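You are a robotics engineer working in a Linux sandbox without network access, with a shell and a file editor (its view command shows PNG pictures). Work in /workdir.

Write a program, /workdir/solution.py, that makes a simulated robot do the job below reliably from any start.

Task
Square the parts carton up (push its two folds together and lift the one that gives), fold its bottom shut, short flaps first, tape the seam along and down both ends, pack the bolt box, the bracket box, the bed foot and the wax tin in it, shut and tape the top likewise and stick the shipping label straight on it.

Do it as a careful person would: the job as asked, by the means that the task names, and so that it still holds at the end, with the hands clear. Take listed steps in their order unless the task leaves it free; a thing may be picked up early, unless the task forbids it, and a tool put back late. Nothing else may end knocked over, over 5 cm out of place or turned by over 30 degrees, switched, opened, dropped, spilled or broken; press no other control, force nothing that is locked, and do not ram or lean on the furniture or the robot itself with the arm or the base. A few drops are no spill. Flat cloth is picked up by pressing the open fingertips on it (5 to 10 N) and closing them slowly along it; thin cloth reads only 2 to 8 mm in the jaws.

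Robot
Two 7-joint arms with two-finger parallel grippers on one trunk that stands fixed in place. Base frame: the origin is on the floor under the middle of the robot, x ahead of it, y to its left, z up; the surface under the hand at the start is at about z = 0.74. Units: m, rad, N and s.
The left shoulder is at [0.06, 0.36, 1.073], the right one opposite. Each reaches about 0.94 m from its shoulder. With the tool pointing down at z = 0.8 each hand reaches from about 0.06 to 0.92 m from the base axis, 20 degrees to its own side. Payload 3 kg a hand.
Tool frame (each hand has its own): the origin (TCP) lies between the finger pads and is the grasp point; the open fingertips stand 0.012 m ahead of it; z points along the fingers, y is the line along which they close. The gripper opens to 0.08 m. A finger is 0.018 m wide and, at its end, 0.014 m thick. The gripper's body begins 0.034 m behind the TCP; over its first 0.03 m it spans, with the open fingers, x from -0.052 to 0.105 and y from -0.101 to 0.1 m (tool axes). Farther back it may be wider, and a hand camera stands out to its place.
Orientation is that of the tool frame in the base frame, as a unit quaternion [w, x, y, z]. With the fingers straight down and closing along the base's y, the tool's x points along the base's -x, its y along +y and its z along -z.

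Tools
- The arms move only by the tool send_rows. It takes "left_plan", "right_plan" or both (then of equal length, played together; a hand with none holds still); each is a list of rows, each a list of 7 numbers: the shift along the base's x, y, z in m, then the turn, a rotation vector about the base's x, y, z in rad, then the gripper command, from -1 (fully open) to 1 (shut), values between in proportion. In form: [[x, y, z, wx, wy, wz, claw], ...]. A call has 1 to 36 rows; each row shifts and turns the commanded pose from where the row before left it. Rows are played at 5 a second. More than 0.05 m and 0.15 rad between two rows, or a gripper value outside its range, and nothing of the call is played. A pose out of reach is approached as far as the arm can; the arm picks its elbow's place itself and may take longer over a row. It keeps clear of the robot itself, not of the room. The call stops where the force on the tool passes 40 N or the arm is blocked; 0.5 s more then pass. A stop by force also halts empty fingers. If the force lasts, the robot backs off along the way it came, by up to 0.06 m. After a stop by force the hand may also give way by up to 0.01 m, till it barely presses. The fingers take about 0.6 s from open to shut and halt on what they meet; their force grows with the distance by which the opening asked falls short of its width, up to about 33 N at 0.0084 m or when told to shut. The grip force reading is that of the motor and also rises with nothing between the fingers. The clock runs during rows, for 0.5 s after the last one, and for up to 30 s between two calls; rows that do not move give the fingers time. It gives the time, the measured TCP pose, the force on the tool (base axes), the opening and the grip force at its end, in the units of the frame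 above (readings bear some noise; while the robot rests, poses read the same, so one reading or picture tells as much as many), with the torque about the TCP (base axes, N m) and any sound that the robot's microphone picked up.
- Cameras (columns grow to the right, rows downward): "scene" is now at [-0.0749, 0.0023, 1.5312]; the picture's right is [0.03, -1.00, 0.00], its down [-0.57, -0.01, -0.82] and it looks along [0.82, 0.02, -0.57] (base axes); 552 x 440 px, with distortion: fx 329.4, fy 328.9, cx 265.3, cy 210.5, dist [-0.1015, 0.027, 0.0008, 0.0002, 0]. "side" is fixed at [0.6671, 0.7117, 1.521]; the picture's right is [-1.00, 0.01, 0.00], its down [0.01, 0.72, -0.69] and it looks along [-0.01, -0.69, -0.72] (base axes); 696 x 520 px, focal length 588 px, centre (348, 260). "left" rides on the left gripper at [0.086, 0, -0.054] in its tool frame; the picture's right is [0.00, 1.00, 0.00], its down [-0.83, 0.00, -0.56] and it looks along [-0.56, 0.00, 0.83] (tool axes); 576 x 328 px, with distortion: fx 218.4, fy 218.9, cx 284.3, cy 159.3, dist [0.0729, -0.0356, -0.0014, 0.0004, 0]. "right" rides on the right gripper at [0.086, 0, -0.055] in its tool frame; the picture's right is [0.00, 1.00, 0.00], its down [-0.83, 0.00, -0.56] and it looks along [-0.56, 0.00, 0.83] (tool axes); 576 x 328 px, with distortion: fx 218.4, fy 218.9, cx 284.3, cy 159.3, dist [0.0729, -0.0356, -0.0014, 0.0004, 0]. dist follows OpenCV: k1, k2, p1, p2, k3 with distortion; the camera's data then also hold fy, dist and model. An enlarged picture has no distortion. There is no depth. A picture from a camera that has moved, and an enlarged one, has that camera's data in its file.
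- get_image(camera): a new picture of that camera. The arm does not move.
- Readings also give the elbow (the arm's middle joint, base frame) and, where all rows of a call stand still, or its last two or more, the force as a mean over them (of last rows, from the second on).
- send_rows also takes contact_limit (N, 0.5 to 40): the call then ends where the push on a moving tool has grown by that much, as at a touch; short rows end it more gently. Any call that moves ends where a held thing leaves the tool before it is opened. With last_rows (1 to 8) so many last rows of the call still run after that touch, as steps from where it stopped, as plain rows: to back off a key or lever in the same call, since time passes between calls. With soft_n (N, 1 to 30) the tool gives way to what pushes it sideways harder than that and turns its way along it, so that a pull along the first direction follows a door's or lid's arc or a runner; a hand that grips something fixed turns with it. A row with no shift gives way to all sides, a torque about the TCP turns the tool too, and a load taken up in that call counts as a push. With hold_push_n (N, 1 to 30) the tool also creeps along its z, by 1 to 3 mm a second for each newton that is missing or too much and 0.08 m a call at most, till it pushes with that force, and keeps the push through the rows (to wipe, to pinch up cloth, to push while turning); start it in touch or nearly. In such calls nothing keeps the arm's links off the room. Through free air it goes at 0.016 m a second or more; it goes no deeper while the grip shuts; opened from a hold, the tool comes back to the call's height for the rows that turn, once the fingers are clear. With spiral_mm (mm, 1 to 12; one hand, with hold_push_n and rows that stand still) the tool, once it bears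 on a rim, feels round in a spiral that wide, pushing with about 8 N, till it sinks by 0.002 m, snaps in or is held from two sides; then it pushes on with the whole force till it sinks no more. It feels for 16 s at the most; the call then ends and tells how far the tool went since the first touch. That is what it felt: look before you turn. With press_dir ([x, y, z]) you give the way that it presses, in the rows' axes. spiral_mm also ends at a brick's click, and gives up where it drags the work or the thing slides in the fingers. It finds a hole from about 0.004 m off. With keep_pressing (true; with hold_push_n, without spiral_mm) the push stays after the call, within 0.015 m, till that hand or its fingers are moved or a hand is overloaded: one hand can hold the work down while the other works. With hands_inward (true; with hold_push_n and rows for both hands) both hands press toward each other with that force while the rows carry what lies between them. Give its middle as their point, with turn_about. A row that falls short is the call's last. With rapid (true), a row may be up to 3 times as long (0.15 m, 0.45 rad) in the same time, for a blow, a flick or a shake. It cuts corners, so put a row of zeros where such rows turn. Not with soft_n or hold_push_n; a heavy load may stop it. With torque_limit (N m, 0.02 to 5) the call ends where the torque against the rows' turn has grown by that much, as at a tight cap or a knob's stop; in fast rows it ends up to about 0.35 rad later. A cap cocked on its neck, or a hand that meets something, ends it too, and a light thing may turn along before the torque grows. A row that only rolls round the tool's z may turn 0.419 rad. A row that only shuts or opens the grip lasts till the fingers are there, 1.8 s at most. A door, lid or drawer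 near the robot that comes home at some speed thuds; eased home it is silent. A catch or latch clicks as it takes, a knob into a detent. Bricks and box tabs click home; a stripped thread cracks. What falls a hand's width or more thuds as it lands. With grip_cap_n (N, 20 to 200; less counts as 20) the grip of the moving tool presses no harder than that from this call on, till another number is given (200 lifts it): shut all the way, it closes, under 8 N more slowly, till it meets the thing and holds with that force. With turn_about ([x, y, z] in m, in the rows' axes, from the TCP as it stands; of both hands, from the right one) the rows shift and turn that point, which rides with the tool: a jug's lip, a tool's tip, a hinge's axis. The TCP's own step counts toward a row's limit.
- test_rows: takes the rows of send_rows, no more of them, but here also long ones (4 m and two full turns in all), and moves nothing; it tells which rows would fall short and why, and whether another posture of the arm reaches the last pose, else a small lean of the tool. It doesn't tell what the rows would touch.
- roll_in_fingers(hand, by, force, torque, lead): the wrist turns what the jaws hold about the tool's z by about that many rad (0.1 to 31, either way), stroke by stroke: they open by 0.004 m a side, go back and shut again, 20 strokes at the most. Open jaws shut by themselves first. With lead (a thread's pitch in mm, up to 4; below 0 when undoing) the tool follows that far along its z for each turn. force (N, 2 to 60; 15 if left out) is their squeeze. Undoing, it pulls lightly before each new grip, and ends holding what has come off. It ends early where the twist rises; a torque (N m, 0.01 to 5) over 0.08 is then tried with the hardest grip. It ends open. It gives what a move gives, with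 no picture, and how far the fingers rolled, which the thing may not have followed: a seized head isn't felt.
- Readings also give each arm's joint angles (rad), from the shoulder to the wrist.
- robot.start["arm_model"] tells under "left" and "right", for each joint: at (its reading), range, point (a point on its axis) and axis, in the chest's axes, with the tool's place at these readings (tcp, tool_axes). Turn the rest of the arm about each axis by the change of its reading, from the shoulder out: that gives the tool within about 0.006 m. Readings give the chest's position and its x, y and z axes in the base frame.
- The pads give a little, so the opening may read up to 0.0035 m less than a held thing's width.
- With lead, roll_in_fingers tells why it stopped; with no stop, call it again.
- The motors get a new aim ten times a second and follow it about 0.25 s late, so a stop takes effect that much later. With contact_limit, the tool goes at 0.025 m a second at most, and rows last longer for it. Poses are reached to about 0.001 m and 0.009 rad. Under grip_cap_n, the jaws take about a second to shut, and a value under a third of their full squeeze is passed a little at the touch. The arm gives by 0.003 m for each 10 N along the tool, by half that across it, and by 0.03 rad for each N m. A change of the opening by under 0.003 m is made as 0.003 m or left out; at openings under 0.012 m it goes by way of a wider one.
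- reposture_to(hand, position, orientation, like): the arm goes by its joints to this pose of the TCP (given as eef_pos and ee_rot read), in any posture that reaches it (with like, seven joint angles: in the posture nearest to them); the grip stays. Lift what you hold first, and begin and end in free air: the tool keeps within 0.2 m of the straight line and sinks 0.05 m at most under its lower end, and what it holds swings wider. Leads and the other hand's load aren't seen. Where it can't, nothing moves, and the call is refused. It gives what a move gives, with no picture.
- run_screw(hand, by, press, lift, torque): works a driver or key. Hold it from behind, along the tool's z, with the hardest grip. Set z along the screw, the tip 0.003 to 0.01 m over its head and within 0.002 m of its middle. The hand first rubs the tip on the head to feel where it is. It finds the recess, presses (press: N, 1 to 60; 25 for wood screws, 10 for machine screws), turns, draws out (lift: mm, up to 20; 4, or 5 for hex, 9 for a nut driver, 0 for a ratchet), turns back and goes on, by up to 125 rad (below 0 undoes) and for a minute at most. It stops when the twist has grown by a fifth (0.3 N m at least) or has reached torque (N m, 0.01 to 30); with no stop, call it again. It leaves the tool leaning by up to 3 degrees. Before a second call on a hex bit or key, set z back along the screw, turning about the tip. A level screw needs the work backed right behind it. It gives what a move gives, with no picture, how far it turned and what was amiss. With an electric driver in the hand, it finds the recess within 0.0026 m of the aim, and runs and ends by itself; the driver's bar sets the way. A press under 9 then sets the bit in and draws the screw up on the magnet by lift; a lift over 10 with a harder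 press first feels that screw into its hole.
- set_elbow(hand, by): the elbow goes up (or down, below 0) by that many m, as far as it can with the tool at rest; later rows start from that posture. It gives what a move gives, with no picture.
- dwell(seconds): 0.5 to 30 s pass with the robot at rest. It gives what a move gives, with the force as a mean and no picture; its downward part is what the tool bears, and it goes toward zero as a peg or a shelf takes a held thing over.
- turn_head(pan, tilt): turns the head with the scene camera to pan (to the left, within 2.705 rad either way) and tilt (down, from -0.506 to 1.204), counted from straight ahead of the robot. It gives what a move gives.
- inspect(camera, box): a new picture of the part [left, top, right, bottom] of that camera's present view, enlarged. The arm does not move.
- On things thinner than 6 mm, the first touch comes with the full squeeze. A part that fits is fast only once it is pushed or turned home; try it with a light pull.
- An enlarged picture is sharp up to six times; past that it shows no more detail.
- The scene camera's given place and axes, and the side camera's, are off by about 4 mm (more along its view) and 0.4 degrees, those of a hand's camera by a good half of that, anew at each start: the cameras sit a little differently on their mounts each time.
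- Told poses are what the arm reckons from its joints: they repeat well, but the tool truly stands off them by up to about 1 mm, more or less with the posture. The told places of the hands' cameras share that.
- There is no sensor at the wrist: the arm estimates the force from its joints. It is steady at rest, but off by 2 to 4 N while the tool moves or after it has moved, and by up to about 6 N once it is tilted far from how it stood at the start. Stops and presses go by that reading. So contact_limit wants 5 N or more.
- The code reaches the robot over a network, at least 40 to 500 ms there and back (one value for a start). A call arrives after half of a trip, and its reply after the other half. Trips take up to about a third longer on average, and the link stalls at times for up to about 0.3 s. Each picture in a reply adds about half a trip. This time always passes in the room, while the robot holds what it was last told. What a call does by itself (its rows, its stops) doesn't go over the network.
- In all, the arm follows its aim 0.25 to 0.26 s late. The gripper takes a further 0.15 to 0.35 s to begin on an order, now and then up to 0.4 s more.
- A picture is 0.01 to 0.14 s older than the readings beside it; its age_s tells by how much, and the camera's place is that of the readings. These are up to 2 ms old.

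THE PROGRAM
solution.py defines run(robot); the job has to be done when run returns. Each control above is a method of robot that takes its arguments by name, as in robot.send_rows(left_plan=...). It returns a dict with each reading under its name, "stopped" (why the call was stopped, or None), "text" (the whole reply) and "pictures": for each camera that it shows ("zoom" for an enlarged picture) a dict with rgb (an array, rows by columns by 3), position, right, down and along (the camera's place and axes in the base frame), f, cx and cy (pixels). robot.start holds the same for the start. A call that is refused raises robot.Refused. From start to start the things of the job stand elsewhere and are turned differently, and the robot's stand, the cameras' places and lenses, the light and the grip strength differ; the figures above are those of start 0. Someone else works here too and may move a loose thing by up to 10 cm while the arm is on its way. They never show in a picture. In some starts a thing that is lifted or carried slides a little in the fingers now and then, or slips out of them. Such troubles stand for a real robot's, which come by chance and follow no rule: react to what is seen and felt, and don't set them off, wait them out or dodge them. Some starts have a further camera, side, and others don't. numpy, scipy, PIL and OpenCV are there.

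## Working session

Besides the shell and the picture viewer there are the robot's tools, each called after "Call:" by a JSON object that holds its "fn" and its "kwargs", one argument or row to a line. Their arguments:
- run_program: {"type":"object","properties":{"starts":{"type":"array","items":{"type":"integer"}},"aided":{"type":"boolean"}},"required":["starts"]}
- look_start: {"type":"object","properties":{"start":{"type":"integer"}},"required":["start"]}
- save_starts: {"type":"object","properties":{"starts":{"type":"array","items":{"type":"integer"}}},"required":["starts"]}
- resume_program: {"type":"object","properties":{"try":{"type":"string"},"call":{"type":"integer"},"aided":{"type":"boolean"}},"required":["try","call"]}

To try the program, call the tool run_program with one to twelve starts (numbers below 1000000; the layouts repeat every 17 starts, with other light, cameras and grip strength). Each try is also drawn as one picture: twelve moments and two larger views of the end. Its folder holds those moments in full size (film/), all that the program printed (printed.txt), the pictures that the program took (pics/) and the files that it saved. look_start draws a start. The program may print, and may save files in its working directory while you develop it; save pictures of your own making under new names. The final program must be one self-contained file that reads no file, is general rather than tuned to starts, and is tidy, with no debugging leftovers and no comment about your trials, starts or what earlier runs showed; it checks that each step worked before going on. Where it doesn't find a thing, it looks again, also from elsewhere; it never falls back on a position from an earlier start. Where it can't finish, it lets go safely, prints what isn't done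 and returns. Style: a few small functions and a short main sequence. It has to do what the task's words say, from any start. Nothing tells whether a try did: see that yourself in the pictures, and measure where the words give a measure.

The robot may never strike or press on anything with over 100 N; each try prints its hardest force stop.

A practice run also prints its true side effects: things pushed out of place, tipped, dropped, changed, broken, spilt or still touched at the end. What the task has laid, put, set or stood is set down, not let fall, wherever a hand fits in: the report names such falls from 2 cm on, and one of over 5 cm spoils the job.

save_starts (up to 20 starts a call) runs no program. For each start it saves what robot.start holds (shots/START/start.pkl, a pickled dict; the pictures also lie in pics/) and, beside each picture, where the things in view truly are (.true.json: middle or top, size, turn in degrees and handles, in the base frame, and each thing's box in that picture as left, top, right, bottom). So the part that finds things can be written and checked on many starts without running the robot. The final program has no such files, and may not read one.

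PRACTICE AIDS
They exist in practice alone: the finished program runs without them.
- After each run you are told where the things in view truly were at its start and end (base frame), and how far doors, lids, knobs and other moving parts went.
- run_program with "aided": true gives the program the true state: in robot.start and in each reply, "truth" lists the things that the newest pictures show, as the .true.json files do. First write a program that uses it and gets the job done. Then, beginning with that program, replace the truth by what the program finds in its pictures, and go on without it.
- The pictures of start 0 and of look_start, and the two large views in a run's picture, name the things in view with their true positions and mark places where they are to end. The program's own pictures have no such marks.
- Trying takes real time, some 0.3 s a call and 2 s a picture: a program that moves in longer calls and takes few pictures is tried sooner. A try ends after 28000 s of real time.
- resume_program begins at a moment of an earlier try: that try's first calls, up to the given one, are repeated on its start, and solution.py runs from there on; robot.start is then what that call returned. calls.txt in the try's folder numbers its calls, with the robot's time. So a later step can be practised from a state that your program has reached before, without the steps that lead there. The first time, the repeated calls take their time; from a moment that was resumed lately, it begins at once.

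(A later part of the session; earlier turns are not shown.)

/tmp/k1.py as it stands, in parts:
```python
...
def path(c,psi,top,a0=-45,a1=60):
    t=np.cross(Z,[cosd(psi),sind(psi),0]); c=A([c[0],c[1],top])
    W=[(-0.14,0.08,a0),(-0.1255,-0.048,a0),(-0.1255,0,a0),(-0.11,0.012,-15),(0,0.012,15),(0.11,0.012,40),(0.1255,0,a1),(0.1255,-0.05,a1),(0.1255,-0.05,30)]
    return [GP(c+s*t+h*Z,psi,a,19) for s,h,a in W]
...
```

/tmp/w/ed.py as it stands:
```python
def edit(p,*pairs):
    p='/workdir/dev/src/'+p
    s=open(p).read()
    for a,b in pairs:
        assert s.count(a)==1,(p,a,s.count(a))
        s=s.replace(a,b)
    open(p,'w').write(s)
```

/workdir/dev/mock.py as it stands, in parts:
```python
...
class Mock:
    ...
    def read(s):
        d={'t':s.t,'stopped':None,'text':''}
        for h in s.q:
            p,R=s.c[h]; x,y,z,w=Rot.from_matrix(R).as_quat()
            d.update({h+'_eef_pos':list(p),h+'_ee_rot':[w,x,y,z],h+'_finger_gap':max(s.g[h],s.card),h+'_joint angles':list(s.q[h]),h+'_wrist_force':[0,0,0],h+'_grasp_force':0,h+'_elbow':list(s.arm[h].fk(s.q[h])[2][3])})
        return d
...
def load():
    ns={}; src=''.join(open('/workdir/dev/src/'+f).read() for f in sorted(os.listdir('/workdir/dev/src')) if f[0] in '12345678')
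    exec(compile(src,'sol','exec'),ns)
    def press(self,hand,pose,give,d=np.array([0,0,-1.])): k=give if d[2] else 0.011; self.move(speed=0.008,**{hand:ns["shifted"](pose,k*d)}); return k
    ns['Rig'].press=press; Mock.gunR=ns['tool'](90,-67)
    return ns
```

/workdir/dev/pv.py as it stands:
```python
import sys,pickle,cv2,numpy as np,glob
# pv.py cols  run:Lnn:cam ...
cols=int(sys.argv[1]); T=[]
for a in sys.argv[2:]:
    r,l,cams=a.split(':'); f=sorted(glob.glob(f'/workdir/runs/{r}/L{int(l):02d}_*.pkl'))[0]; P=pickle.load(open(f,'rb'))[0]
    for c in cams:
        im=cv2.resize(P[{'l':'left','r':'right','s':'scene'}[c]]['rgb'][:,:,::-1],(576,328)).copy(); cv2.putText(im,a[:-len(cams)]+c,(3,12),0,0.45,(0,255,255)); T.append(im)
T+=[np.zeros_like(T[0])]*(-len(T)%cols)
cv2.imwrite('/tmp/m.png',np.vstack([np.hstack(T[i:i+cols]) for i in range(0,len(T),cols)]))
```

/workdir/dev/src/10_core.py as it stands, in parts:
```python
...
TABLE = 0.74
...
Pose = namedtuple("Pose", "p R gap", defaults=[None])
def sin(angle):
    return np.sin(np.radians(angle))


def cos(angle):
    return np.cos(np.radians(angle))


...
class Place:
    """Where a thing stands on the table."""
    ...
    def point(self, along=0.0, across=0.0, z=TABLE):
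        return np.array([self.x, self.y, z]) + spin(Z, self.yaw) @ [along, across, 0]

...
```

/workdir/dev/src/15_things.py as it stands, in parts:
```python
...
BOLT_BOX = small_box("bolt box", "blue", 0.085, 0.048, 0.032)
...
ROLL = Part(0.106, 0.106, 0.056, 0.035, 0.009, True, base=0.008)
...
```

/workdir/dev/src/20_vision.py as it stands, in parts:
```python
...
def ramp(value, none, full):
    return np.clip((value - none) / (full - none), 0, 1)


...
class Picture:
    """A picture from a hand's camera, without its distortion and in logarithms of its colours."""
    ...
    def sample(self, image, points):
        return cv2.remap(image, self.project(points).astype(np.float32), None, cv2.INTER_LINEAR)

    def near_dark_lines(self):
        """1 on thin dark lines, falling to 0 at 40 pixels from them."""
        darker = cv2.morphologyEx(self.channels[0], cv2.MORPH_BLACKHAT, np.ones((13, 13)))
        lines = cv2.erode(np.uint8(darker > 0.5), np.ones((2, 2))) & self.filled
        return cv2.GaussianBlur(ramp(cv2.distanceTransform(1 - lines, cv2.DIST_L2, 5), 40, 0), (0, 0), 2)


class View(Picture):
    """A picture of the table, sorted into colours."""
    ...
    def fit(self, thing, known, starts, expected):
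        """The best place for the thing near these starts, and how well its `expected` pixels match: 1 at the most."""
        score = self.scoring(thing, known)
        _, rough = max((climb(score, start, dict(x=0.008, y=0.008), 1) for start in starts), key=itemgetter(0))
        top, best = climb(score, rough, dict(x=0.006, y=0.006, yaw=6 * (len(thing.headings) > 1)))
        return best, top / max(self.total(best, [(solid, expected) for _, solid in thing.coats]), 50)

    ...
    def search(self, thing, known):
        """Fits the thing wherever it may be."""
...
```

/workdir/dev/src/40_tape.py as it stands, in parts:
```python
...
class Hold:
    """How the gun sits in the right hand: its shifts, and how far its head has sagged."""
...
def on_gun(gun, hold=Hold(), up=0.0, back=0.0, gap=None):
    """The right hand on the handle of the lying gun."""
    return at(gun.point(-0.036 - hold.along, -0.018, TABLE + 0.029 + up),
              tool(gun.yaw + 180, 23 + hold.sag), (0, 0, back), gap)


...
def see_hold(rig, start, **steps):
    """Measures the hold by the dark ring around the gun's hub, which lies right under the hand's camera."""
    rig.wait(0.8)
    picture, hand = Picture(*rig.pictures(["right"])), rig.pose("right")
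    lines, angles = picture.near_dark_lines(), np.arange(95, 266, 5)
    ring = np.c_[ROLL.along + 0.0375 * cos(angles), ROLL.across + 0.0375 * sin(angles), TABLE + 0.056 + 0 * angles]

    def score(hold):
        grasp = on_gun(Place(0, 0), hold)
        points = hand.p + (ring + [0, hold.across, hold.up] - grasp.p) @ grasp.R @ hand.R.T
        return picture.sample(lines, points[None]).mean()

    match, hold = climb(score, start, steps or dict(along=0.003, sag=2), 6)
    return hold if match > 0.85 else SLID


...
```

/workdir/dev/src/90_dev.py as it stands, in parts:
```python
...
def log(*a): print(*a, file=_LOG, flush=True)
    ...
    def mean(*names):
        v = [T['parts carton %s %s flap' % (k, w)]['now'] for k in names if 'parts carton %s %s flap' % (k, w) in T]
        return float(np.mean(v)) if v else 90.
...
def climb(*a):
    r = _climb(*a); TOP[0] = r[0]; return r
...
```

View /tmp/m.png

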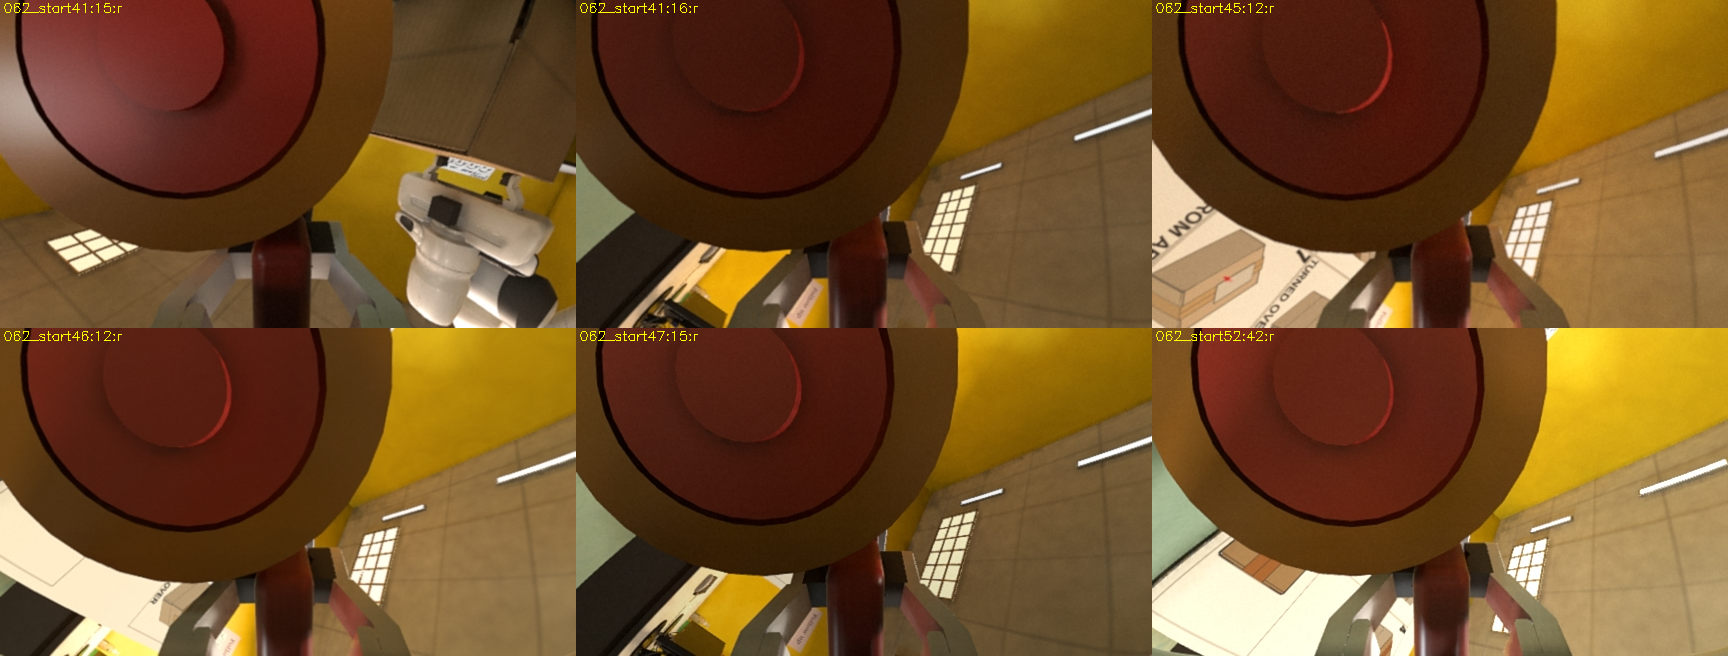

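```bash
cd /workdir; cat > /tmp/w/h1.py <<'E'
import glob,pickle,re,sys,os
src=''.join(open(f).read() for f in sorted(glob.glob('/workdir/dev/src/[1-8]*.py')))
exec(src)
from multiprocessing import Pool
def items():
    for d in sorted(glob.glob('/workdir/runs/0[56]*_start*')):
        if not os.path.exists(d+'/log.txt'): continue
        L=open(d+'/log.txt').read().split('\n'); last=None
        for l in L:
            m=re.search(r' L(\d+) ',l)
            if m: last=int(m.group(1))
            if l.startswith('   hold') and last:
                f=glob.glob(d+'/L%02d_*.pkl'%last)
                if f: yield f[0],l
def lines(pic,th,k=13,er=2):
    darker = cv2.morphologyEx(pic.channels[0], cv2.MORPH_BLACKHAT, np.ones((k, k)))
    l = cv2.erode(np.uint8(darker > th), np.ones((er, er))) & pic.filled
    return cv2.GaussianBlur(ramp(cv2.distanceTransform(1 - l, cv2.DIST_L2, 5), 40, 0), (0, 0), 2)
angles=np.arange(95,266,5)
ring = np.c_[ROLL.along + 0.0375 * cos(angles), ROLL.across + 0.0375 * sin(angles), TABLE + 0.056 + 0 * angles]
def one(a):
    f,l=a
    P,T,H,_=pickle.load(open(f,'rb'))
    if 'right' not in P: return None
    pic=Picture(P['right']); hand=Pose(*H['right'][:2])
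    m=re.search(r'ac(\S+) up(\S+)',l); ac,up=float(m.group(1))/1e3,float(m.group(2))/1e3
    out=[]
    for th in .5,.4,.3,.25:
        im=lines(pic,th)
        def score(hold):
            grasp = on_gun(Place(0, 0), hold)
            points = hand.p + (ring + [0, hold.across, hold.up] - grasp.p) @ grasp.R @ hand.R.T
            return pic.sample(im, points[None]).mean()
        mt,h=climb(score,Hold(0,ac,up or -0.002),dict(along=0.003,sag=2),6)
        out.append((mt,h.along*1e3,h.sag))
    m=re.search(r'true al(\S+) y\S+ sag(\S+)',l)
    return f,out,m and (float(m.group(1)),float(m.group(2)))
if __name__=='__main__':
    R=[r for r in Pool(8).map(one,list(items())) if r]
    print(len(R))
    M=np.array([[o[0] for o in r[1]] for r in R]); good=np.array([bool(r[2]) and abs(r[2][0])<10 for r in R])
    print('min good',M[good].min(0),'p5',np.percentile(M[good],5,axis=0))
    for k in range(4):
        e=np.array([(r[1][k][1]-r[2][0],r[1][k][2]-r[2][1]) for r,g in zip(R,good) if g]); print(k,e.mean(0).round(1),e.std(0).round(1),np.abs(e).max(0).round(1))
    for r,g in zip(R,good):
        if not g: print(r[0][14:],r[2],np.round(r[1],2).tolist())
E
nproc; python3 /tmp/w/h1.py
```

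```text
2
404
min good [0.71069056 0.8067498  0.94054806 0.94685006] p5 [0.7482349  0.8732044  0.95081145 0.9544693 ]
0 [1.1 0.7] [1.6 1.6] [4.5 6.4]
1 [1.  0.7] [1.6 1.7] [4.6 6.9]
2 [1.  0.8] [1.7 1.7] [4.5 6.9]
3 [1.  0.8] [1.7 1.7] [4.5 6.9]
```

```bash
cd /workdir; grep -h -E 'hold al' runs/0[45]*/log.txt | awk '{print}' | grep -E 'true al-?[0-9]{2}' | head; grep -l -E 'true al-?[0-9]{2}\.' runs/*/log.txt; grep -v '^\.' runs/058_start38/log.txt | tail -22 | cut -c1-200
```

```text
runs/059_start38/log.txt
!.1294.2 #581 lay_tape r F-2,0,-6 e0,0,0 g21.9 right hand out of reach, approached as far as the arm can: row 12 (row 12: the arm is stretched; sho
!  SNAG Snag a hand fell short of its aim
1338.0 #598 L77 tape x0.747 y0.102 ya-30 UP lo44 sh96 sk-3
   saw UP lo48 sh99 e-0,-0,0.5
   saw UP lo90 sh95 e2,1,0.8
   tape_along -4 -4 -32 -39 2 -23 -7 -5 -5 -6
!  SNAG Refused it found no way there; nothing moved
1360.2 #612 L78 tape x0.746 y0.102 ya-30 UP lo44 sh96 sk-3
   saw UP lo48 sh97 e0,0,0.8
   saw UP lo90 sh95 e2,0,0.0
   tape_along -4 -3 -30 -37 0 -28 -7 -4 -5 -7
1375.4 #620 L79 tape* x0.746 y0.102 ya-30 UP lo90 sh93 sk-3 | red tape gun 0.767,-0.273,0.769 y9 t0
   near red tape gun moved -1,-2,0 e2.8,-0.5,0.0
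1381.6 #624 L80 tape* x0.746 y0.102 ya-30 UP lo90 sh93 sk-3
   hold al1.3 ac-0.8 up-4.7 sag0.0 true al-1.4 y0.1 sag0.0 gap 22.0
1389.5 #627 L81 tape* x0.746 y0.102 ya-30 UP lo90 sh93 sk-3 | red tape gun 0.771,-0.246,0.952 y-25 t90
   hold al0.7 ac-0.8 up-4.7 sag-0.2 true al-2.0 y0.4 sag0.4 gap 21.9
!  STOP lay_tape 905 call 629 a hand fell short of its aim
!.1394.3 #629 lay_tape r F0,1,-8 e0,0,0 g21.9 right hand out of reach, approached as far as the arm can: row 12 (row 12: the arm is stretched; sho
!  STOP put_gun_back 933 call 634 a hand fell short of its aim
!  SNAG Snag a hand fell short of its aim
! EXC Failed(Snag('a hand fell short of its aim')) [('complete', 1640), ('complete', 1491)]
```

```bash
cd /workdir; grep -B2 -E 'hold' runs/059_start38/log.txt | cut -c1-180 | head -30; cat > /tmp/w/h2.py <<'E'
exec(open('/tmp/w/h1.py').read().split("if __name__")[0])
import random
fs=sorted(glob.glob('/workdir/runs/059_start38/L*.pkl'))
for f in fs:
    r=one((f,'ac0 up-2'))
    if r: print(f[14:],np.round(r[1],2).tolist())
random.seed(1)
fs=random.sample(glob.glob('/workdir/runs/062_*/L*_pack*.pkl')+glob.glob('/workdir/runs/062_*/L*_shut*.pkl'),60)
M=[[o[0] for o in r[1]] for r in (one((f,'ac0 up-2')) for f in fs) if r]
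print(np.max(M,0),np.median(M,0))
E
python3 /tmp/w/h2.py
```

```text
059_start38/L01_slid.pkl [[0.41, 14.72, -2.0], [0.43, 14.72, -2.0], [0.44, 14.72, -2.0], [0.45, 14.72, -2.0]]
059_start38/L02_slid.pkl [[0.36, 1.69, -5.0], [0.46, 5.44, -4.06], [0.49, 3.66, -4.5], [0.49, 3.66, -4.5]]
059_start38/L03_slid.pkl [[0.39, -4.03, -7.5], [0.42, -2.62, -7.0], [0.46, -3.09, -7.12], [0.54, -2.62, -7.0]]
059_start38/L04_slid.pkl [[0.38, -2.72, -6.75], [0.43, -2.25, -6.62], [0.46, -2.25, -6.62], [0.5, -2.06, -6.56]]
[0.5732112  0.718399   0.81699497 0.839373  ] [0.47304747 0.56224185 0.6897104  0.69334793]
```

```bash
cd /workdir/dev/src; python3 - <<'E'
exec(open('/tmp/w/ed.py').read())
edit('20_vision.py',('darker > 0.5','darker > 0.3'))
edit('40_tape.py',('match > 0.85','match > 0.78'))
E
cd /workdir; sed 's/  */ /g' runs/062_start51/log.txt | head -48 | cut -c1-190
```

```text
 2.6 #3 L01 lay_out x0.676 y-0.011 ya94 op0
 saw op0 e-1,0,0.0
 7.0 #6 L02 lay_out* x0.676 y-0.011 ya94 op2
. 10.7 #7 slide_flat/bo l F-3,1,10 e-1,-1,5 g0.0 r F-5,-2,15 e0,1,8 g0.0
. 12.6 #8 slide_flat/bo l F2,4,8 e1,0,5 g0.0 r F5,3,13 e4,2,8 g0.0
 17.2 #12 L03 lay_out x0.618 y-0.038 ya90 op0
 saw op0 e-2,-0,0.0
 saw op0 e-2,-0,0.0
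 grasp bracket box r y0>-45 d-29>-29 roll-15 r15 to [ 0.647 -0.485 0.775]
 23.1 #14 L04 gather* x0.618 y-0.038 ya90 op2
 near bracket box moved 5,-2,4 e5.5,-1.5,2.2
. 27.2 #16 grip_item/gr r F-1,-2,3 e-0,1,1 g55.4
 27.2 #17 L05 gather* x0.618 y-0.038 ya90 op2
 near bracket box moved -1,-1,2 e4.0,0.8,1.8
. 37.9 #22 carry/gr r F-1,0,0 e-0,-0,0 g75.8
 42.6 #26 L06 gather x0.618 y-0.038 ya90 op0 | bracket box 0.654,-0.498,0.757 y-49 t0
 saw op0 e-1,0,0.0
 grasp bolt box l y-27>-27 d-30>-30 roll0 r10 to [0.7 0.46 0.772]
 48.0 #28 L07 gather* x0.618 y-0.038 ya90 op2
 near bolt box moved -1,3,-1 e-3.2,0.3,1.2
. 52.5 #30 grip_item/gr l F0,0,-1 e-0,-1,0 g0.0
 52.5 #31 L08 gather* x0.618 y-0.038 ya90 op2 | bolt box 0.973,0.171,0.756 y132 t0
 near bolt box moved 72,10,9 e-11.2,2.8,14.2
! SNAG Snag missed the bolt box
. 54.8 #32 back_off/gr l F0,0,-1 e-0,-1,0 g20.0
. 58.0 #34 back_off/gr r F-1,2,0 e-0,1,-0 g79.7
 62.9 #38 L09 gather x0.618 y-0.038 ya90 op0
 saw op0 e-0,-0,0.0
 saw op0 e-0,-0,0.0
. 75.3 #40 break_open/bo l F1,10,0 e0,3,0 g0.0 r F0,-9,0 e0,-4,0 g0.0
 81.9 #44 L10 square x0.618 y-0.038 ya90 op0
 saw op4 e-2,1,0.4
. 91.3 #47 square_up l F-1,12,-1 e-0,3,-1 g50.2 r F0,-10,4 e1,-4,1 g79.9
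. 94.4 #48 square_up l F1,7,2 e0,0,1 g50.0 r F0,-6,1 e-0,-2,-0 g79.9
. 95.5 #49 square_up r F-2,-5,12 e1,-1,6 g79.0
.100.3 #51 square_up r F-2,-9,30 e3,-2,16 g79.4
109.7 #56 L11 square x0.617 y0.039 ya90 op86
 saw op86 e-1,-2,0.0
 saw op86 e-1,-2,0.0
 saw op86 e-1,-2,0.0
.118.3 #59 pinch_card/gr l F-3,4,0 e0,0,0 g3.2
.126.4 #62 stand_up/gr l F0,2,-1 e1,-0,-0 g49.9
130.2 #66 L12 stand x0.659 y0.044 ya-45 DN lo0 sh0 sk-5
 saw DN lo4 sh4 e-2,-4,0.0
 saw DN lo4 sh4 e-2,-4,0.0
.139.5 #68 bend_flaps/bo r F-4,3,-1 e-3,3,-1 g79.9
146.7 #73 L13 shut x0.659 y0.044 ya-48 DN lo-1 sh100 sk-3
 saw DN lo0 sh103 e-0,-3,-0.8
```

```bash
cd /workdir; sed 's/  */ /g' runs/062_start50/log.txt | grep -v '^\.' | sed -n 106,175p | grep -v ' saw ' | cut -c1-150
```

```text
556.2 #249 L38 spread x0.657 y0.039 ya-45 UP lo-64 sh-41 sk-3
561.0 #252 L39 packbol x0.657 y0.039 ya-45 UP lo-64 sh-41 sk-3
 grasp bolt box l y51>-135 d30>30 roll0 r16 to [0.677 0.061 0.778]
565.8 #254 L40 packbol* x0.657 y0.039 ya-45 UP lo-64 sh-41 sk-3
 near bolt box None 
! SNAG Snag the bolt box is no longer there
576.5 #261 L41 packbol x0.657 y0.039 ya-45 UP lo-64 sh-41 sk-3
 changed [0. 0.]
580.8 #264 L42 packbol x0.657 y0.039 ya-45 UP lo-64 sh-41 sk-3
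! found bolt box e-1,28,85
 grasp bolt box l y-50>-135 d25>25 roll0 r9 to [0.677 0.061 0.778]
585.5 #266 L43 packbol* x0.657 y0.039 ya-45 UP lo-64 sh-41 sk-3
 near bolt box None 
! SNAG Snag the bolt box is no longer there
596.1 #273 L44 packbol x0.657 y0.039 ya-45 UP lo-64 sh-41 sk-3
 changed [0. 0.]
 grasp bolt box l y45>-135 d30>30 roll0 r9 to [0.677 0.061 0.778]
601.3 #275 L45 packbol* 
 near bolt box None 
! SNAG Snag the bolt box is no longer there
611.1 #282 L46 packbol x0.657 y0.039 ya-45 UP lo-64 sh-41 sk-3
 changed [0. 0.]
615.3 #285 L47 packbol x0.657 y0.039 ya-45 UP lo-64 sh-41 sk-3
 grasp bolt box l y51>-136 d30>30 roll0 r16 to [0.678 0.061 0.778]
619.5 #287 L48 packbol* x0.657 y0.039 ya-45 UP lo-64 sh-41 sk-3
 near bolt box None 
! SNAG Snag the bolt box is no longer there
630.0 #294 L49 packbol x0.657 y0.039 ya-45 UP lo-64 sh-41 sk-3
 changed [0. 0.]
634.3 #297 L50 packbol x0.657 y0.039 ya-45 UP lo-64 sh-41 sk-3
 grasp bolt box l y49>-135 d30>30 roll0 r15 to [0.678 0.06 0.778]
638.5 #299 L51 packbol* x0.657 y0.039 ya-45 UP lo-64 sh-41 sk-3
 near bolt box None 
! SNAG Snag the bolt box is no longer there
649.1 #306 L52 packbol x0.657 y0.039 ya-45 UP lo-64 sh-41 sk-3
 changed [0. 0.]
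652.8 #309 L53 packbol x0.657 y0.039 ya-45 UP lo-64 sh-41 sk-3
! found bolt box e-0,-4,9
 grasp bolt box l y54>-136 d30>30 roll0 r19 to [0.678 0.061 0.778]
656.9 #311 L54 packbol* x0.657 y0.039 ya-45 UP lo-64 sh-41 sk-3
 near bolt box None 
! SNAG Snag the bolt box is no longer there
666.7 #318 L55 packbol x0.657 y0.039 ya-45 UP lo-64 sh-41 sk-3
 changed [0. 0.]
670.4 #321 L56 packbol x0.657 y0.039 ya-45 UP lo-64 sh-41 sk-3
! found bolt box e-0,-4,9
 grasp bolt box l y54>-135 d30>30 roll0 r19 to [0.677 0.061 0.778]
674.5 #323 L57 packbol* x0.657 y0.039 ya-45 UP lo-64 sh-41 sk-3
 near bolt box None 
! SNAG Snag the bolt box is no longer there
684.6 #330 L58 packbol x0.657 y0.039 ya-45 UP lo-64 sh-41 sk-3
 changed [0. 0.]
688.2 #333 L59 packbol x0.657 y0.039 ya-45 UP lo-64 sh-41 sk-3
 grasp bolt box l y48>-135 d30>30 roll0 r13 to [0.677 0.06 0.778]
692.3 #335 L60 packbol* x0.657 y0.039 ya-45 UP lo-64 sh-41 sk-3
 near bolt box moved 0,0,-3 e-1.0,-1.5,0.0
696.6 #338 L61 packbol* x0.657 y0.039 ya-45 UP lo-64 sh-41 sk-3
 near bolt box moved 2,0,1 e-1.5,0.5,0.8
720.2 #347 L62 packbol x0.657 y0.039 ya-45 UP lo-64 sh-41 sk-3 | bolt box 0.678,0.058,0.760 y-136 t0
 changed [0.53 0.79]
```

```bash
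cd /workdir; python3 dev/pv.py 3 062_start50:39:l 062_start50:40:l 062_start50:42:l 062_start50:43:l 062_start50:60:l 062_start51:8:l
```

```text
(no output)
```

View /tmp/m.png

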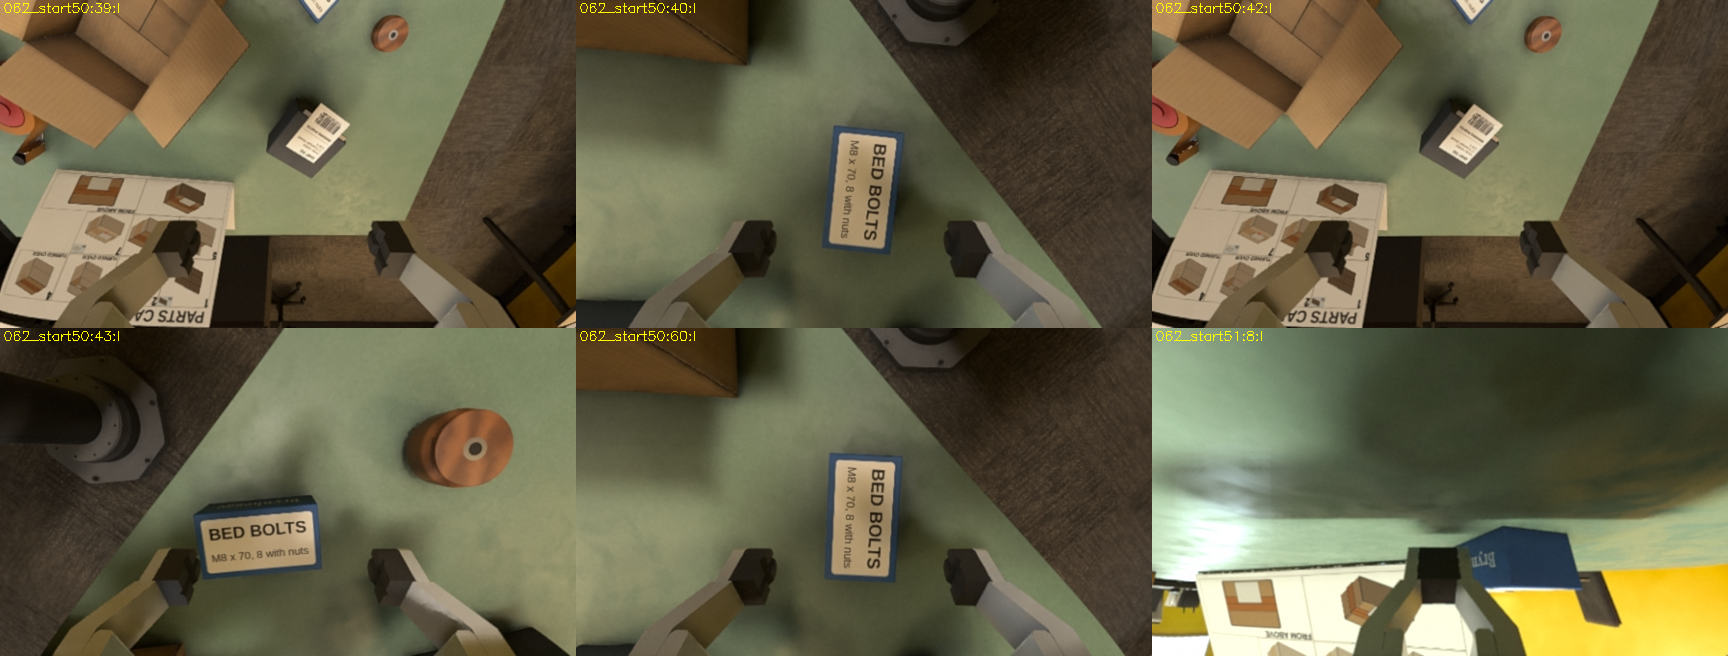

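```bash
cd /workdir; cat > /tmp/w/c1.py <<'E'
import glob,pickle,re,sys,os
src=''.join(open(f).read() for f in sorted(glob.glob('/workdir/dev/src/[1-8]*.py')))
exec(src)
for run,l in ('062_start50',40),('062_start50',43),('062_start50',60),('062_start50',39):
    P,T,H,_=pickle.load(open(glob.glob(f'/workdir/runs/{run}/L{l:02d}_*')[0],'rb'))
    v=View(P['left']); x=T['bolt box']; p=Place(*x['centre'][:2],x['yaw'])
    pts=np.array([[p.point(a,b,TABLE+0.032) for a in np.linspace(-.035,.035,15)] for b in (-0.017,0,0.017)])
    c=v.sample(v.colour,pts).reshape(-1,3); print(l,np.percentile(c,[25,50,75],axis=0).round(2).tolist(),{k:round(float(v.sample(s,pts).mean()),2) for k,s in v.shares.items()})
    print('  fit',v.fit(BOLT_BOX,v.known,[p],0.8*v.known+0.2))
    pts=np.array([[p.point(a,b,TABLE) for a in np.linspace(-.06,.06,15)] for b in (-0.05,0.05)])
    c=v.sample(v.colour,pts).reshape(-1,3); print('   table',np.percentile(c,[5,50,95],axis=0).round(2).tolist())
E
python3 /tmp/w/c1.py; cat /tmp/w/f3.py | head -50; cat /tmp/w/f5.py | head -50
```

```text
40 [[0.16, 0.0, 0.38], [0.16, 0.01, 0.42], [0.17, 0.03, 0.48]] {'red': 0.0, 'orange': 0.0, 'white': 0.13, 'blue': 0.0, 'green': 0.0, 'grey': 0.0, 'table': 0.43, 'brown': 0.36, 'metal': 0.97}
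  fit (Place(x=np.float64(0.6195), y=np.float64(0.3005), yaw=45.0), 0.3392611844724271)
   table [[-0.02, -0.18, -0.48], [-0.0, -0.01, -0.16], [0.02, 0.02, 0.22]]
43 [[0.06, -0.02, -0.42], [0.17, 0.05, 0.06], [0.19, 0.19, 0.16]] {'red': 0.0, 'orange': 0.0, 'white': 0.1, 'blue': 0.14, 'green': 0.0, 'grey': 0.1, 'table': 0.25, 'brown': 0.33, 'metal': 0.69}
  fit (Place(x=np.float64(0.6194999999999999), y=np.float64(0.3035), yaw=np.float64(44.25)), 0.40640476122155417)
   table [[-0.02, -0.12, -0.58], [0.02, -0.02, -0.41], [0.04, 0.06, -0.03]]
60 [[0.16, 0.0, 0.38], [0.17, 0.02, 0.42], [0.17, 0.04, 0.5]] {'red': 0.0, 'orange': 0.0, 'white': 0.15, 'blue': 0.0, 'green': 0.0, 'grey': 0.0, 'table': 0.41, 'brown': 0.34, 'metal': 0.97}
  fit (Place(x=np.float64(0.62025), y=np.float64(0.30125), yaw=45.0), 0.3488716148859195)
   table [[-0.01, -0.17, -0.42], [0.0, -0.0, -0.15], [0.02, 0.03, 0.23]]
39 [[0.0, 0.0, 0.0], [0.0, 0.0, 0.0], [0.04, 0.18, 0.0]] {'red': 0.0, 'orange': 0.0, 'white': 0.22, 'blue': 0.11, 'green': 0.0, 'grey': 0.02, 'table': 0.0, 'brown': 0.0, 'metal': 0.22}
  fit (Place(x=np.float64(0.618), y=0.302, yaw=np.float64(42.75)), 0.8268441360257826)
   table [[0.0, 0.0, -0.27], [0.0, 0.0, 0.0], [0.03, 0.04, 0.0]]
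# all ways on all saved two-camera looks: wrong ways, false finds, misses
import sys,glob,pickle,numpy as np,cv2,time,re
from multiprocessing import Pool
exec(''.join(open(f).read() for f in sorted(glob.glob('/workdir/dev/src/[1-8]*.py'))))
cv2.setNumThreads(1)
def stages(step,tr):
    if step in('lay_out','gather'): return [FLAT]
    if step.startswith('pack'): return [Carton(0,0,0,UPRIGHT,*OPENED)]
    up=tr['parts carton']['centre'][2]<0.83 if 'parts carton' in tr else True
    return [Carton(0,0,0,UPRIGHT if up else UPSIDE_DOWN,*s) for s in (FOLDED,TAPED)]
def one(f):
    P,tr,hands,step=pickle.load(open(f,'rb'))
    if 'left' not in P or 'right' not in P or hands['left'][0][2]<1.1: return ''
    sc=Scene([P['left'],P['right']]); c=sc.carton(stages(step,tr))
    if not c: return f[14:]+' no carton\n'
    others=[(c,carton_solids(c))]; o=''
    for th in GUN,FEEDER,*ITEMS:
        ways=[th,*FALLEN.get(th.name,[])]; r=sc.thing(ways,others); x=tr.get(th.name)
        if r: others.append((r[1],[corners(p) for p in r[0].parts]))
        k=r and [w is r[0] for w in ways].index(True)
        inside=x is None or np.hypot(x['centre'][0]-c.x,x['centre'][1]-c.y)<0.08
        if th is FEEDER: continue
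        if th is GUN:
            if not r or k or (x and x['tilt']>10): o+=' gun:%s true %s'%(r and (k,round(r[1].x,2),round(r[1].y,2),round(r[1].yaw)),x and (x['tilt'],x['yaw']))
        elif step=='tape' and inside: pass
        elif r and (inside or k or np.hypot(x['centre'][0]-r[1].x,x['centre'][1]-r[1].y)>0.015): o+=' %s:way%d at %.2f,%.2f true %s'%(th.name,k,r[1].x,r[1].y,x and (x['centre'],x['tilt']))
        elif not r and not inside: o+=' %s:missed %s'%(th.name,x['centre'][:2])
    return o and f[14:]+o+'\n'
fs=sorted(f for g in sys.argv[1:] for f in glob.glob('/workdir/runs/'+g+'.pkl') if re.search('_(lay_out|gather|pack|tape)',f))
with Pool() as p: r=p.map(one,fs,1)
print(len(fs),'looks'); print(''.join(r))
import sys,glob,pickle,numpy as np,cv2,time,re
from multiprocessing import Pool
exec(''.join(open(f).read() for f in sorted(glob.glob('/workdir/dev/src/[1-8]*.py'))))
cv2.setNumThreads(1)
M=FALLEN['wax tin'][0]
def one(f):
    P,tr,hands,step=pickle.load(open(f,'rb'))
    if 'left' not in P or 'right' not in P or hands['left'][0][2]<1.1: return ''
    sc=Scene([P['left'],P['right']]); c=sc.carton([Carton(0,0,0,UPSIDE_DOWN,*FOLDED)] if '057' in f else [Carton(0,0,0,UPRIGHT,*OPENED)])
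    if not c: return ''
    others=[(c,carton_solids(c))]
    for th in GUN,FEEDER,*ITEMS[:3]:
        x=tr.get(th.name)
        if x: others.append((Place(*x['centre'][:2],x['yaw']),[corners(p) for p in th.parts]))
    o=''
    for v in sc.views:
        k=v.apart_from(others)
        for p,m in v.search(M,k):
            if m>0.25: o+=' %.2f@%.2f,%.2f'%(m,p.x,p.y)
        o+=' |'
    x=tr.get('wax tin')
    return f[14:]+o+' true %s\n'%(x and x['centre'][:2]) if len(o)>4 else ''
fs=sorted(glob.glob('/workdir/runs/057*/L*.pkl')+glob.glob('/workdir/runs/05[28]*/L*packwax.pkl'))
with Pool() as p: r=p.map(one,fs,1)
print(len(fs),'looks'); print(''.join(r))
```

```bash
cd /workdir; cat > /tmp/w/mv.py <<'E'
import glob,pickle,re,numpy as np
for d in sorted(glob.glob('/workdir/runs/0[4-6]*_start*')):
    try: L=open(d+'/log.txt').read().split('\n')
    except: continue
    fs=sorted(glob.glob(d+'/L*.pkl'),key=lambda f:int(re.search(r'/L(\d+)',f).group(1)))
    if len(fs)<20: continue
    last={}
    for f in fs:
        try: P,T,H,step=pickle.load(open(f,'rb'))
        except: continue
        for k,x in T.items():
            if k in('bolt box','bracket box','bed foot','wax tin','red tape gun','shipping label') and 'centre' in x:
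                c=np.array(x['centre'])
                if k in last and k!='red tape gun':
                    c0,y0=last[k]; dd=np.linalg.norm(c-c0)
                    if 0.015<dd<0.11 and abs(c[2]-c0[2])<0.002 and len(P)==1: print(d[14:],f.split('/')[-1][:12],k,c0[:2],'->',c[:2],'d',(c-c0)[:2].round(3),'%.3f'%dd,'dyaw %.0f'%(x['yaw']-y0))
                last[k]=c,x['yaw']
E
python3 /tmp/w/mv.py; ls -d runs/0[4-6]*_start* | wc -l
```

```text
047_start1 L29_packbed. bed foot [0.652 0.374] -> [0.704 0.435] d [0.052 0.061] 0.080 dyaw 8
047_start7 L46_packwax. wax tin [ 0.669 -0.319] -> [ 0.598 -0.339] d [-0.071 -0.02 ] 0.074 dyaw 0
052_start26 L28_packbra. bracket box [ 0.797 -0.498] -> [ 0.806 -0.542] d [ 0.009 -0.044] 0.045 dyaw 2
052_start28 L27_packbra. bracket box [ 0.755 -0.56 ] -> [ 0.739 -0.608] d [-0.016 -0.048] 0.051 dyaw -6
052_start30 L04_gather.p bolt box [0.813 0.473] -> [0.77  0.432] d [-0.043 -0.041] 0.059 dyaw 6
058_start34 L29_packwax. wax tin [ 0.79  -0.465] -> [ 0.833 -0.482] d [ 0.043 -0.017] 0.046 dyaw 3
058_start37 L21_packbol. bolt box [0.756 0.483] -> [0.781 0.507] d [0.025 0.024] 0.035 dyaw -1
062_start44 L31_packbed. bed foot [0.86 0.26] -> [0.889 0.244] d [ 0.029 -0.016] 0.033 dyaw -1
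062_start49 L39_packwax. wax tin [ 0.732 -0.453] -> [ 0.787 -0.417] d [0.055 0.036] 0.066 dyaw 2
062_start51 L08_gather.p bolt box [0.893 0.164] -> [0.973 0.171] d [0.08  0.007] 0.080 dyaw -4
59
```

```bash
cd /workdir; sed 's/  */ /g' runs/062_start43/log.txt | head -42 | cut -c1-150; echo; sed 's/  */ /g' runs/062_start50/log.txt | sed -n 1,44p | cut -c1-150
```

```text
 2.7 #3 L01 lay_out 
 saw x0.695 y0.004 ya91 op0
 7.6 #6 L02 lay_out* x0.694 y0.006 ya91 op2
. 12.1 #7 slide_flat/bo l F-4,4,14 e0,1,6 g0.0 r F-4,-4,17 e-0,0,9 g0.0
. 14.2 #8 slide_flat/bo l F4,7,12 e3,2,6 g0.0 r F6,-1,15 e3,1,9 g0.0
 19.3 #12 L03 lay_out 
 saw x0.613 y-0.040 ya90 op2
 saw x0.613 y-0.040 ya90 op2
 grasp bed foot l y0>0 d0>0 roll0 r40 to [0.74 0.3 0.776]
 28.8 #14 L04 gather* x0.615 y-0.039 ya90 op2
 near bed foot moved 1,2,0 e-1.0,0.8,-0.0
. 33.4 #16 grip_item/gr l F-1,0,0 e0,1,-1 g48.2
 33.4 #17 L05 gather* x0.615 y-0.039 ya90 op2
 near bed foot moved 1,3,0 e0.5,2.8,-0.0
. 44.5 #22 carry/gr l F-1,1,1 e0,0,-0 g69.1
 49.2 #26 L06 gather | bed foot 0.741,0.300,0.758 y-91 t0
 saw x0.615 y-0.042 ya90 op0
 saw x0.615 y-0.042 ya90 op0
! STOP break_open 677 call 28 stopped in row 8 (left hand): the force on the tool passed its limit at 40 N (the readings are from after the stop); the
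! SNAG Snag stopped in row 8 (left hand): the force on the tool passed its limit at 40 N (the readings are from after the stop); the commanded pose is
. 61.1 #30 back_off/gr l F-1,1,0 e0,0,0 g20.2
. 65.2 #32 back_off/gr r F1,0,0 e0,-0,0 g20.2
 70.8 #36 L07 square x0.615 y-0.036 ya90 op0
 saw op0 e0,-3,0.8
. 82.6 #38 break_open/bo l F-1,10,2 e1,4,-1 g0.0 r F2,-11,0 e0,-5,-0 g0.0
 89.7 #42 L08 square 
 saw x0.613 y-0.039 ya91 op4
! STOP square_up 701 call 45 stopped in row 3 (left hand): the force on the tool passed its limit at 40 N (the readings are from after the stop); the 
! SNAG Snag stopped in row 3 (left hand): the force on the tool passed its limit at 40 N (the readings are from after the stop); the commanded pose is
.100.4 #46 back_off/gr l F0,1,1 e0,-0,0 g69.8
.103.9 #48 back_off/gr r F2,0,1 e0,-1,-0 g79.9
110.1 #52 L09 square 
 saw x0.613 y-0.038 ya91 op4
.122.0 #54 break_open/bo l F-1,8,2 e1,3,-0 g0.0 r F1,-9,0 e0,-5,-0 g0.0
129.1 #58 L10 square 
 saw x0.614 y-0.039 ya91 op4
.139.6 #61 square_up l F-1,9,-1 e2,4,-1 g49.7 r F2,-10,2 e1,-6,0 g79.9
.142.9 #62 square_up l F1,6,3 e2,2,1 g49.7 r F2,-5,2 e1,-3,-0 g79.9
.144.2 #63 square_up r F0,-6,11 e1,-3,6 g79.6
.149.4 #65 square_up r F-1,-10,28 e3,-2,16 g79.2
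159.2 #70 L11 square x0.615 y0.036 ya92 op87
 saw op88 e-3,-3,-0.8

 2.6 #3 L01 lay_out 
 saw x0.683 y0.004 ya76 op0
 7.0 #6 L02 lay_out* x0.685 y0.005 ya76 op2
. 10.8 #7 slide_flat/bo l F-4,2,11 e0,-0,6 g0.0 r F-6,-2,15 e0,0,8 g0.0
. 12.7 #8 slide_flat/bo l F4,1,9 e2,0,5 g0.0 r F4,1,13 e3,1,8 g0.0
 17.3 #12 L03 lay_out 
 saw x0.617 y0.010 ya90 op0
 saw x0.617 y0.010 ya90 op0
 grasp bracket box r y117>117 d33>33 roll-16 r8 to [ 0.849 -0.443 0.775]
 24.0 #14 L04 gather* 
 near bracket box moved -2,7,-1 e-0.2,0.8,0.2
. 28.0 #16 grip_item/gr r F-2,-1,0 e-0,-0,1 g56.9
 28.0 #17 L05 gather* 
 near bracket box moved -1,-3,4 e-1.0,-0.2,0.8
. 30.0 #18 carry r F-2,1,-6 e-0,-0,-0 g54.3
. 39.1 #22 carry/gr r F-1,0,-1 e-0,0,0 g74.9
. 40.4 #23 carry r F-1,2,-2 e0,-1,-3 g74.9
. 45.3 #24 home/tr r F-2,0,-2 e0,0,-3 g80.1
 45.3 #26 L06 gather | bracket box 0.863,-0.462,0.757 y117 t0
 saw x0.616 y0.010 ya90 op0
 grasp bolt box l y0>45 d0>0 roll0 r35 to [0.62 0.3 0.772]
 50.4 #28 L07 gather* x0.618 y0.010 ya90 op2
 near bolt box moved 2,2,-2 e-1.0,-0.2,-0.5
. 54.6 #30 grip_item/gr l F-3,1,-1 e-1,0,-0 g47.8
 54.6 #31 L08 gather* x0.618 y0.010 ya90 op2
 near bolt box moved -1,-1,-1 e-1.7,0.0,-1.2
. 65.2 #36 carry/gr l F1,0,-1 e0,0,-0 g68.9
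. 69.8 #38 home/tr r F-1,0,-1 e0,0,-3 g80.1
 69.8 #40 L09 gather | bolt box 0.621,0.299,0.756 y45 t0
 saw x0.615 y0.010 ya90 op0
 saw x0.615 y0.010 ya90 op0
. 74.9 #41 break_open/tr r F-2,1,0 e1,1,-3 g0.0
! STOP break_open 677 call 42 stopped in row 10 (right hand): the force on the tool passed its limit at 40 N (the readings are from after the stop); t
! SNAG Snag stopped in row 10 (right hand): the force on the tool passed its limit at 40 N (the readings are from after the stop); the commanded pose 
. 79.4 #43 back_off/gr l F-1,8,-1 e0,2,-0 g18.7
. 83.1 #45 back_off/gr r F-2,1,0 e1,1,0 g20.0
 88.1 #49 L10 square 
 saw x0.615 y0.019 ya90 op0
. 99.2 #51 break_open/bo l F0,11,1 e1,3,1 g0.0 r F0,-10,-2 e0,-4,-1 g0.0
105.8 #55 L11 square 
 saw x0.617 y0.018 ya92 op4
.115.2 #58 square_up l F-1,7,-1 e-0,1,-1 g49.7 r F-1,-6,1 e1,-3,-1 g80.1
.118.3 #59 square_up l F0,6,4 e1,1,1 g49.4 r F-1,-6,0 e1,-2,-1 g80.1
.119.5 #60 square_up r F-1,-3,9 e2,-1,5 g78.8
```

```bash
cd /workdir; sed 's/  */ /g' runs/062_start42/log.txt | tail -38 | cut -c1-150; grep -h 'label e' runs/062*/log.txt; sed 's/  */ /g' runs/062_start41/log.txt | sed -n 14,34p | cut -c1-150
```

```text
 seam 36 41 44 45 44 45 48 48 46 46
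 saw UP lo90 sh95 e-2,1,1.0
 seam 36 41 44 45 44 45 48 48 46 46
669.4 #327 L49 tape* x0.664 y0.047 ya-45 UP lo90 sh92 sk-2 | red tape gun 0.765,-0.225,0.769 y9 t0
 tape_down_ends 51 46 47 51 66 61 51 28
673.1 #330 L50 label x0.664 y0.047 ya-45 UP lo90 sh92 sk-2
 saw UP lo90 sh95 e-2,1,0.2
 near label on the carton None 
679.3 #333 L51 label* x0.664 y0.047 ya-45 UP lo90 sh92 sk-2
 label e1.7,-4.0,-1.2 m1.01
! STOP take_label 1329 call 335 stopped in row 1 (left hand): the force on the tool passed its limit at 40 N (the readings are from after the stop); t
.683.3 #335 take_label/gr l F0,2,5 e0,0,0 g0.4
! SNAG Snag stopped in row 1 (left hand): the force on the tool passed its limit at 40 N (the readings are from after the stop); the commanded pose is
.685.5 #336 back_off/gr l F-2,2,0 e0,-0,0 g20.4
.688.4 #338 back_off/gr r F-2,0,-1 e1,-0,-0 g79.9
697.9 #343 L52 label x0.664 y0.047 ya-45 UP lo90 sh92 sk-2
 saw UP lo90 sh95 e-2,2,1.0
 near label on the carton None 
704.0 #346 L53 label* x0.664 y0.047 ya-45 UP lo90 sh92 sk-2
 label e1.7,-4.0,0.0 m1.03
.707.9 #348 take_label/gr l F-11,0,19 e-0,-1,12 g3.3
711.8 #350 L54 label* x0.664 y0.047 ya-45 UP lo90 sh92 sk-2 | shipping label 0.819,0.453,0.900 y-111 t48
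.723.2 #354 dab/pr r F-1,-2,8 e1,0,4 g0.0
.724.0 #355 dab/pr r F-1,-2,10 e1,0,5 g0.0
.726.4 #357 dab/pr r F-2,-2,10 e1,1,5 g0.0
.728.5 #358 stick_label/gr l F-1,0,1 e1,0,-1 g15.5
.737.2 #363 dab/pr r F0,0,4 e1,0,4 g0.0
.737.9 #364 dab/pr r F-1,-1,10 e2,1,6 g0.0
.740.5 #366 dab/pr r F-2,-3,8 e1,0,4 g0.0
.741.2 #367 dab/pr r F-2,-3,12 e2,1,6 g0.0
.743.8 #369 dab/pr r F-1,-2,7 e1,1,4 g0.0
.744.5 #370 dab/pr r F-2,-3,12 e1,1,6 g0.0
.747.7 #372 dab/pr r F-1,-1,7 e2,-0,3 g0.0
.748.4 #373 dab/pr r F-1,-1,12 e2,0,6 g0.0
759.7 #378 L55 label x0.662 y0.048 ya-45 UP lo90 sh92 sk-2 | shipping label 0.642,0.026,0.845 y-134 t0
 saw UP lo90 sh95 e-0,-1,0.2
 near label on the carton moved 2,4,2 e-2.4,1.4,-89.2
DONE t=760
   label e1.7,-4.0,-1.2 m1.01
   label e1.7,-4.0,0.0 m1.03
   label e2.5,-0.5,0.0 m1.05
   label e2.5,1.3,0.0 m1.38
   label e2.8,1.3,0.2 m1.17
   label e-1.2,1.2,-0.2 m1.20
   label e0.2,2.4,-0.5 m1.55
 near bed foot moved 1,0,0 e1.0,0.5,0.0
. 41.6 #22 carry/gr l F0,2,0 e0,0,-0 g69.3
 48.6 #26 L06 gather | bed foot 0.862,0.220,0.758 y134 t0
 saw x0.617 y0.104 ya90 op0
 saw x0.616 y0.101 ya91 op180
 saw x0.616 y0.101 ya91 op180
 saw x0.616 y0.101 ya91 op180
. 58.6 #29 pinch_card/gr l F1,-2,-3 e-0,1,-0 g0.0
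! SNAG Snag missed the flap
. 60.3 #30 back_off/gr l F1,-2,-3 e-0,1,-0 g20.0
. 63.5 #32 back_off/gr r F0,0,-2 e-0,-0,0 g79.5
 69.5 #36 L07 stand 
 saw x0.615 y0.103 ya90 op-1
 saw x0.615 y0.103 ya90 op-1
. 80.8 #38 break_open/bo l F-2,8,0 e1,3,-0 g0.0 r F0,-9,-1 e1,-5,1 g0.0
 87.4 #42 L08 stand 
 saw x0.619 y0.104 ya90 op0
. 96.8 #45 square_up l F-2,7,-1 e1,4,-1 g49.8 r F0,-10,1 e0,-5,1 g80.0
. 99.9 #46 square_up r F0,-6,0 e-1,-3,1 g80.0
.101.0 #47 square_up r F-1,-6,8 e1,-2,6 g79.0
.106.1 #49 square_up r F-3,-8,21 e2,0,16 g79.5
```

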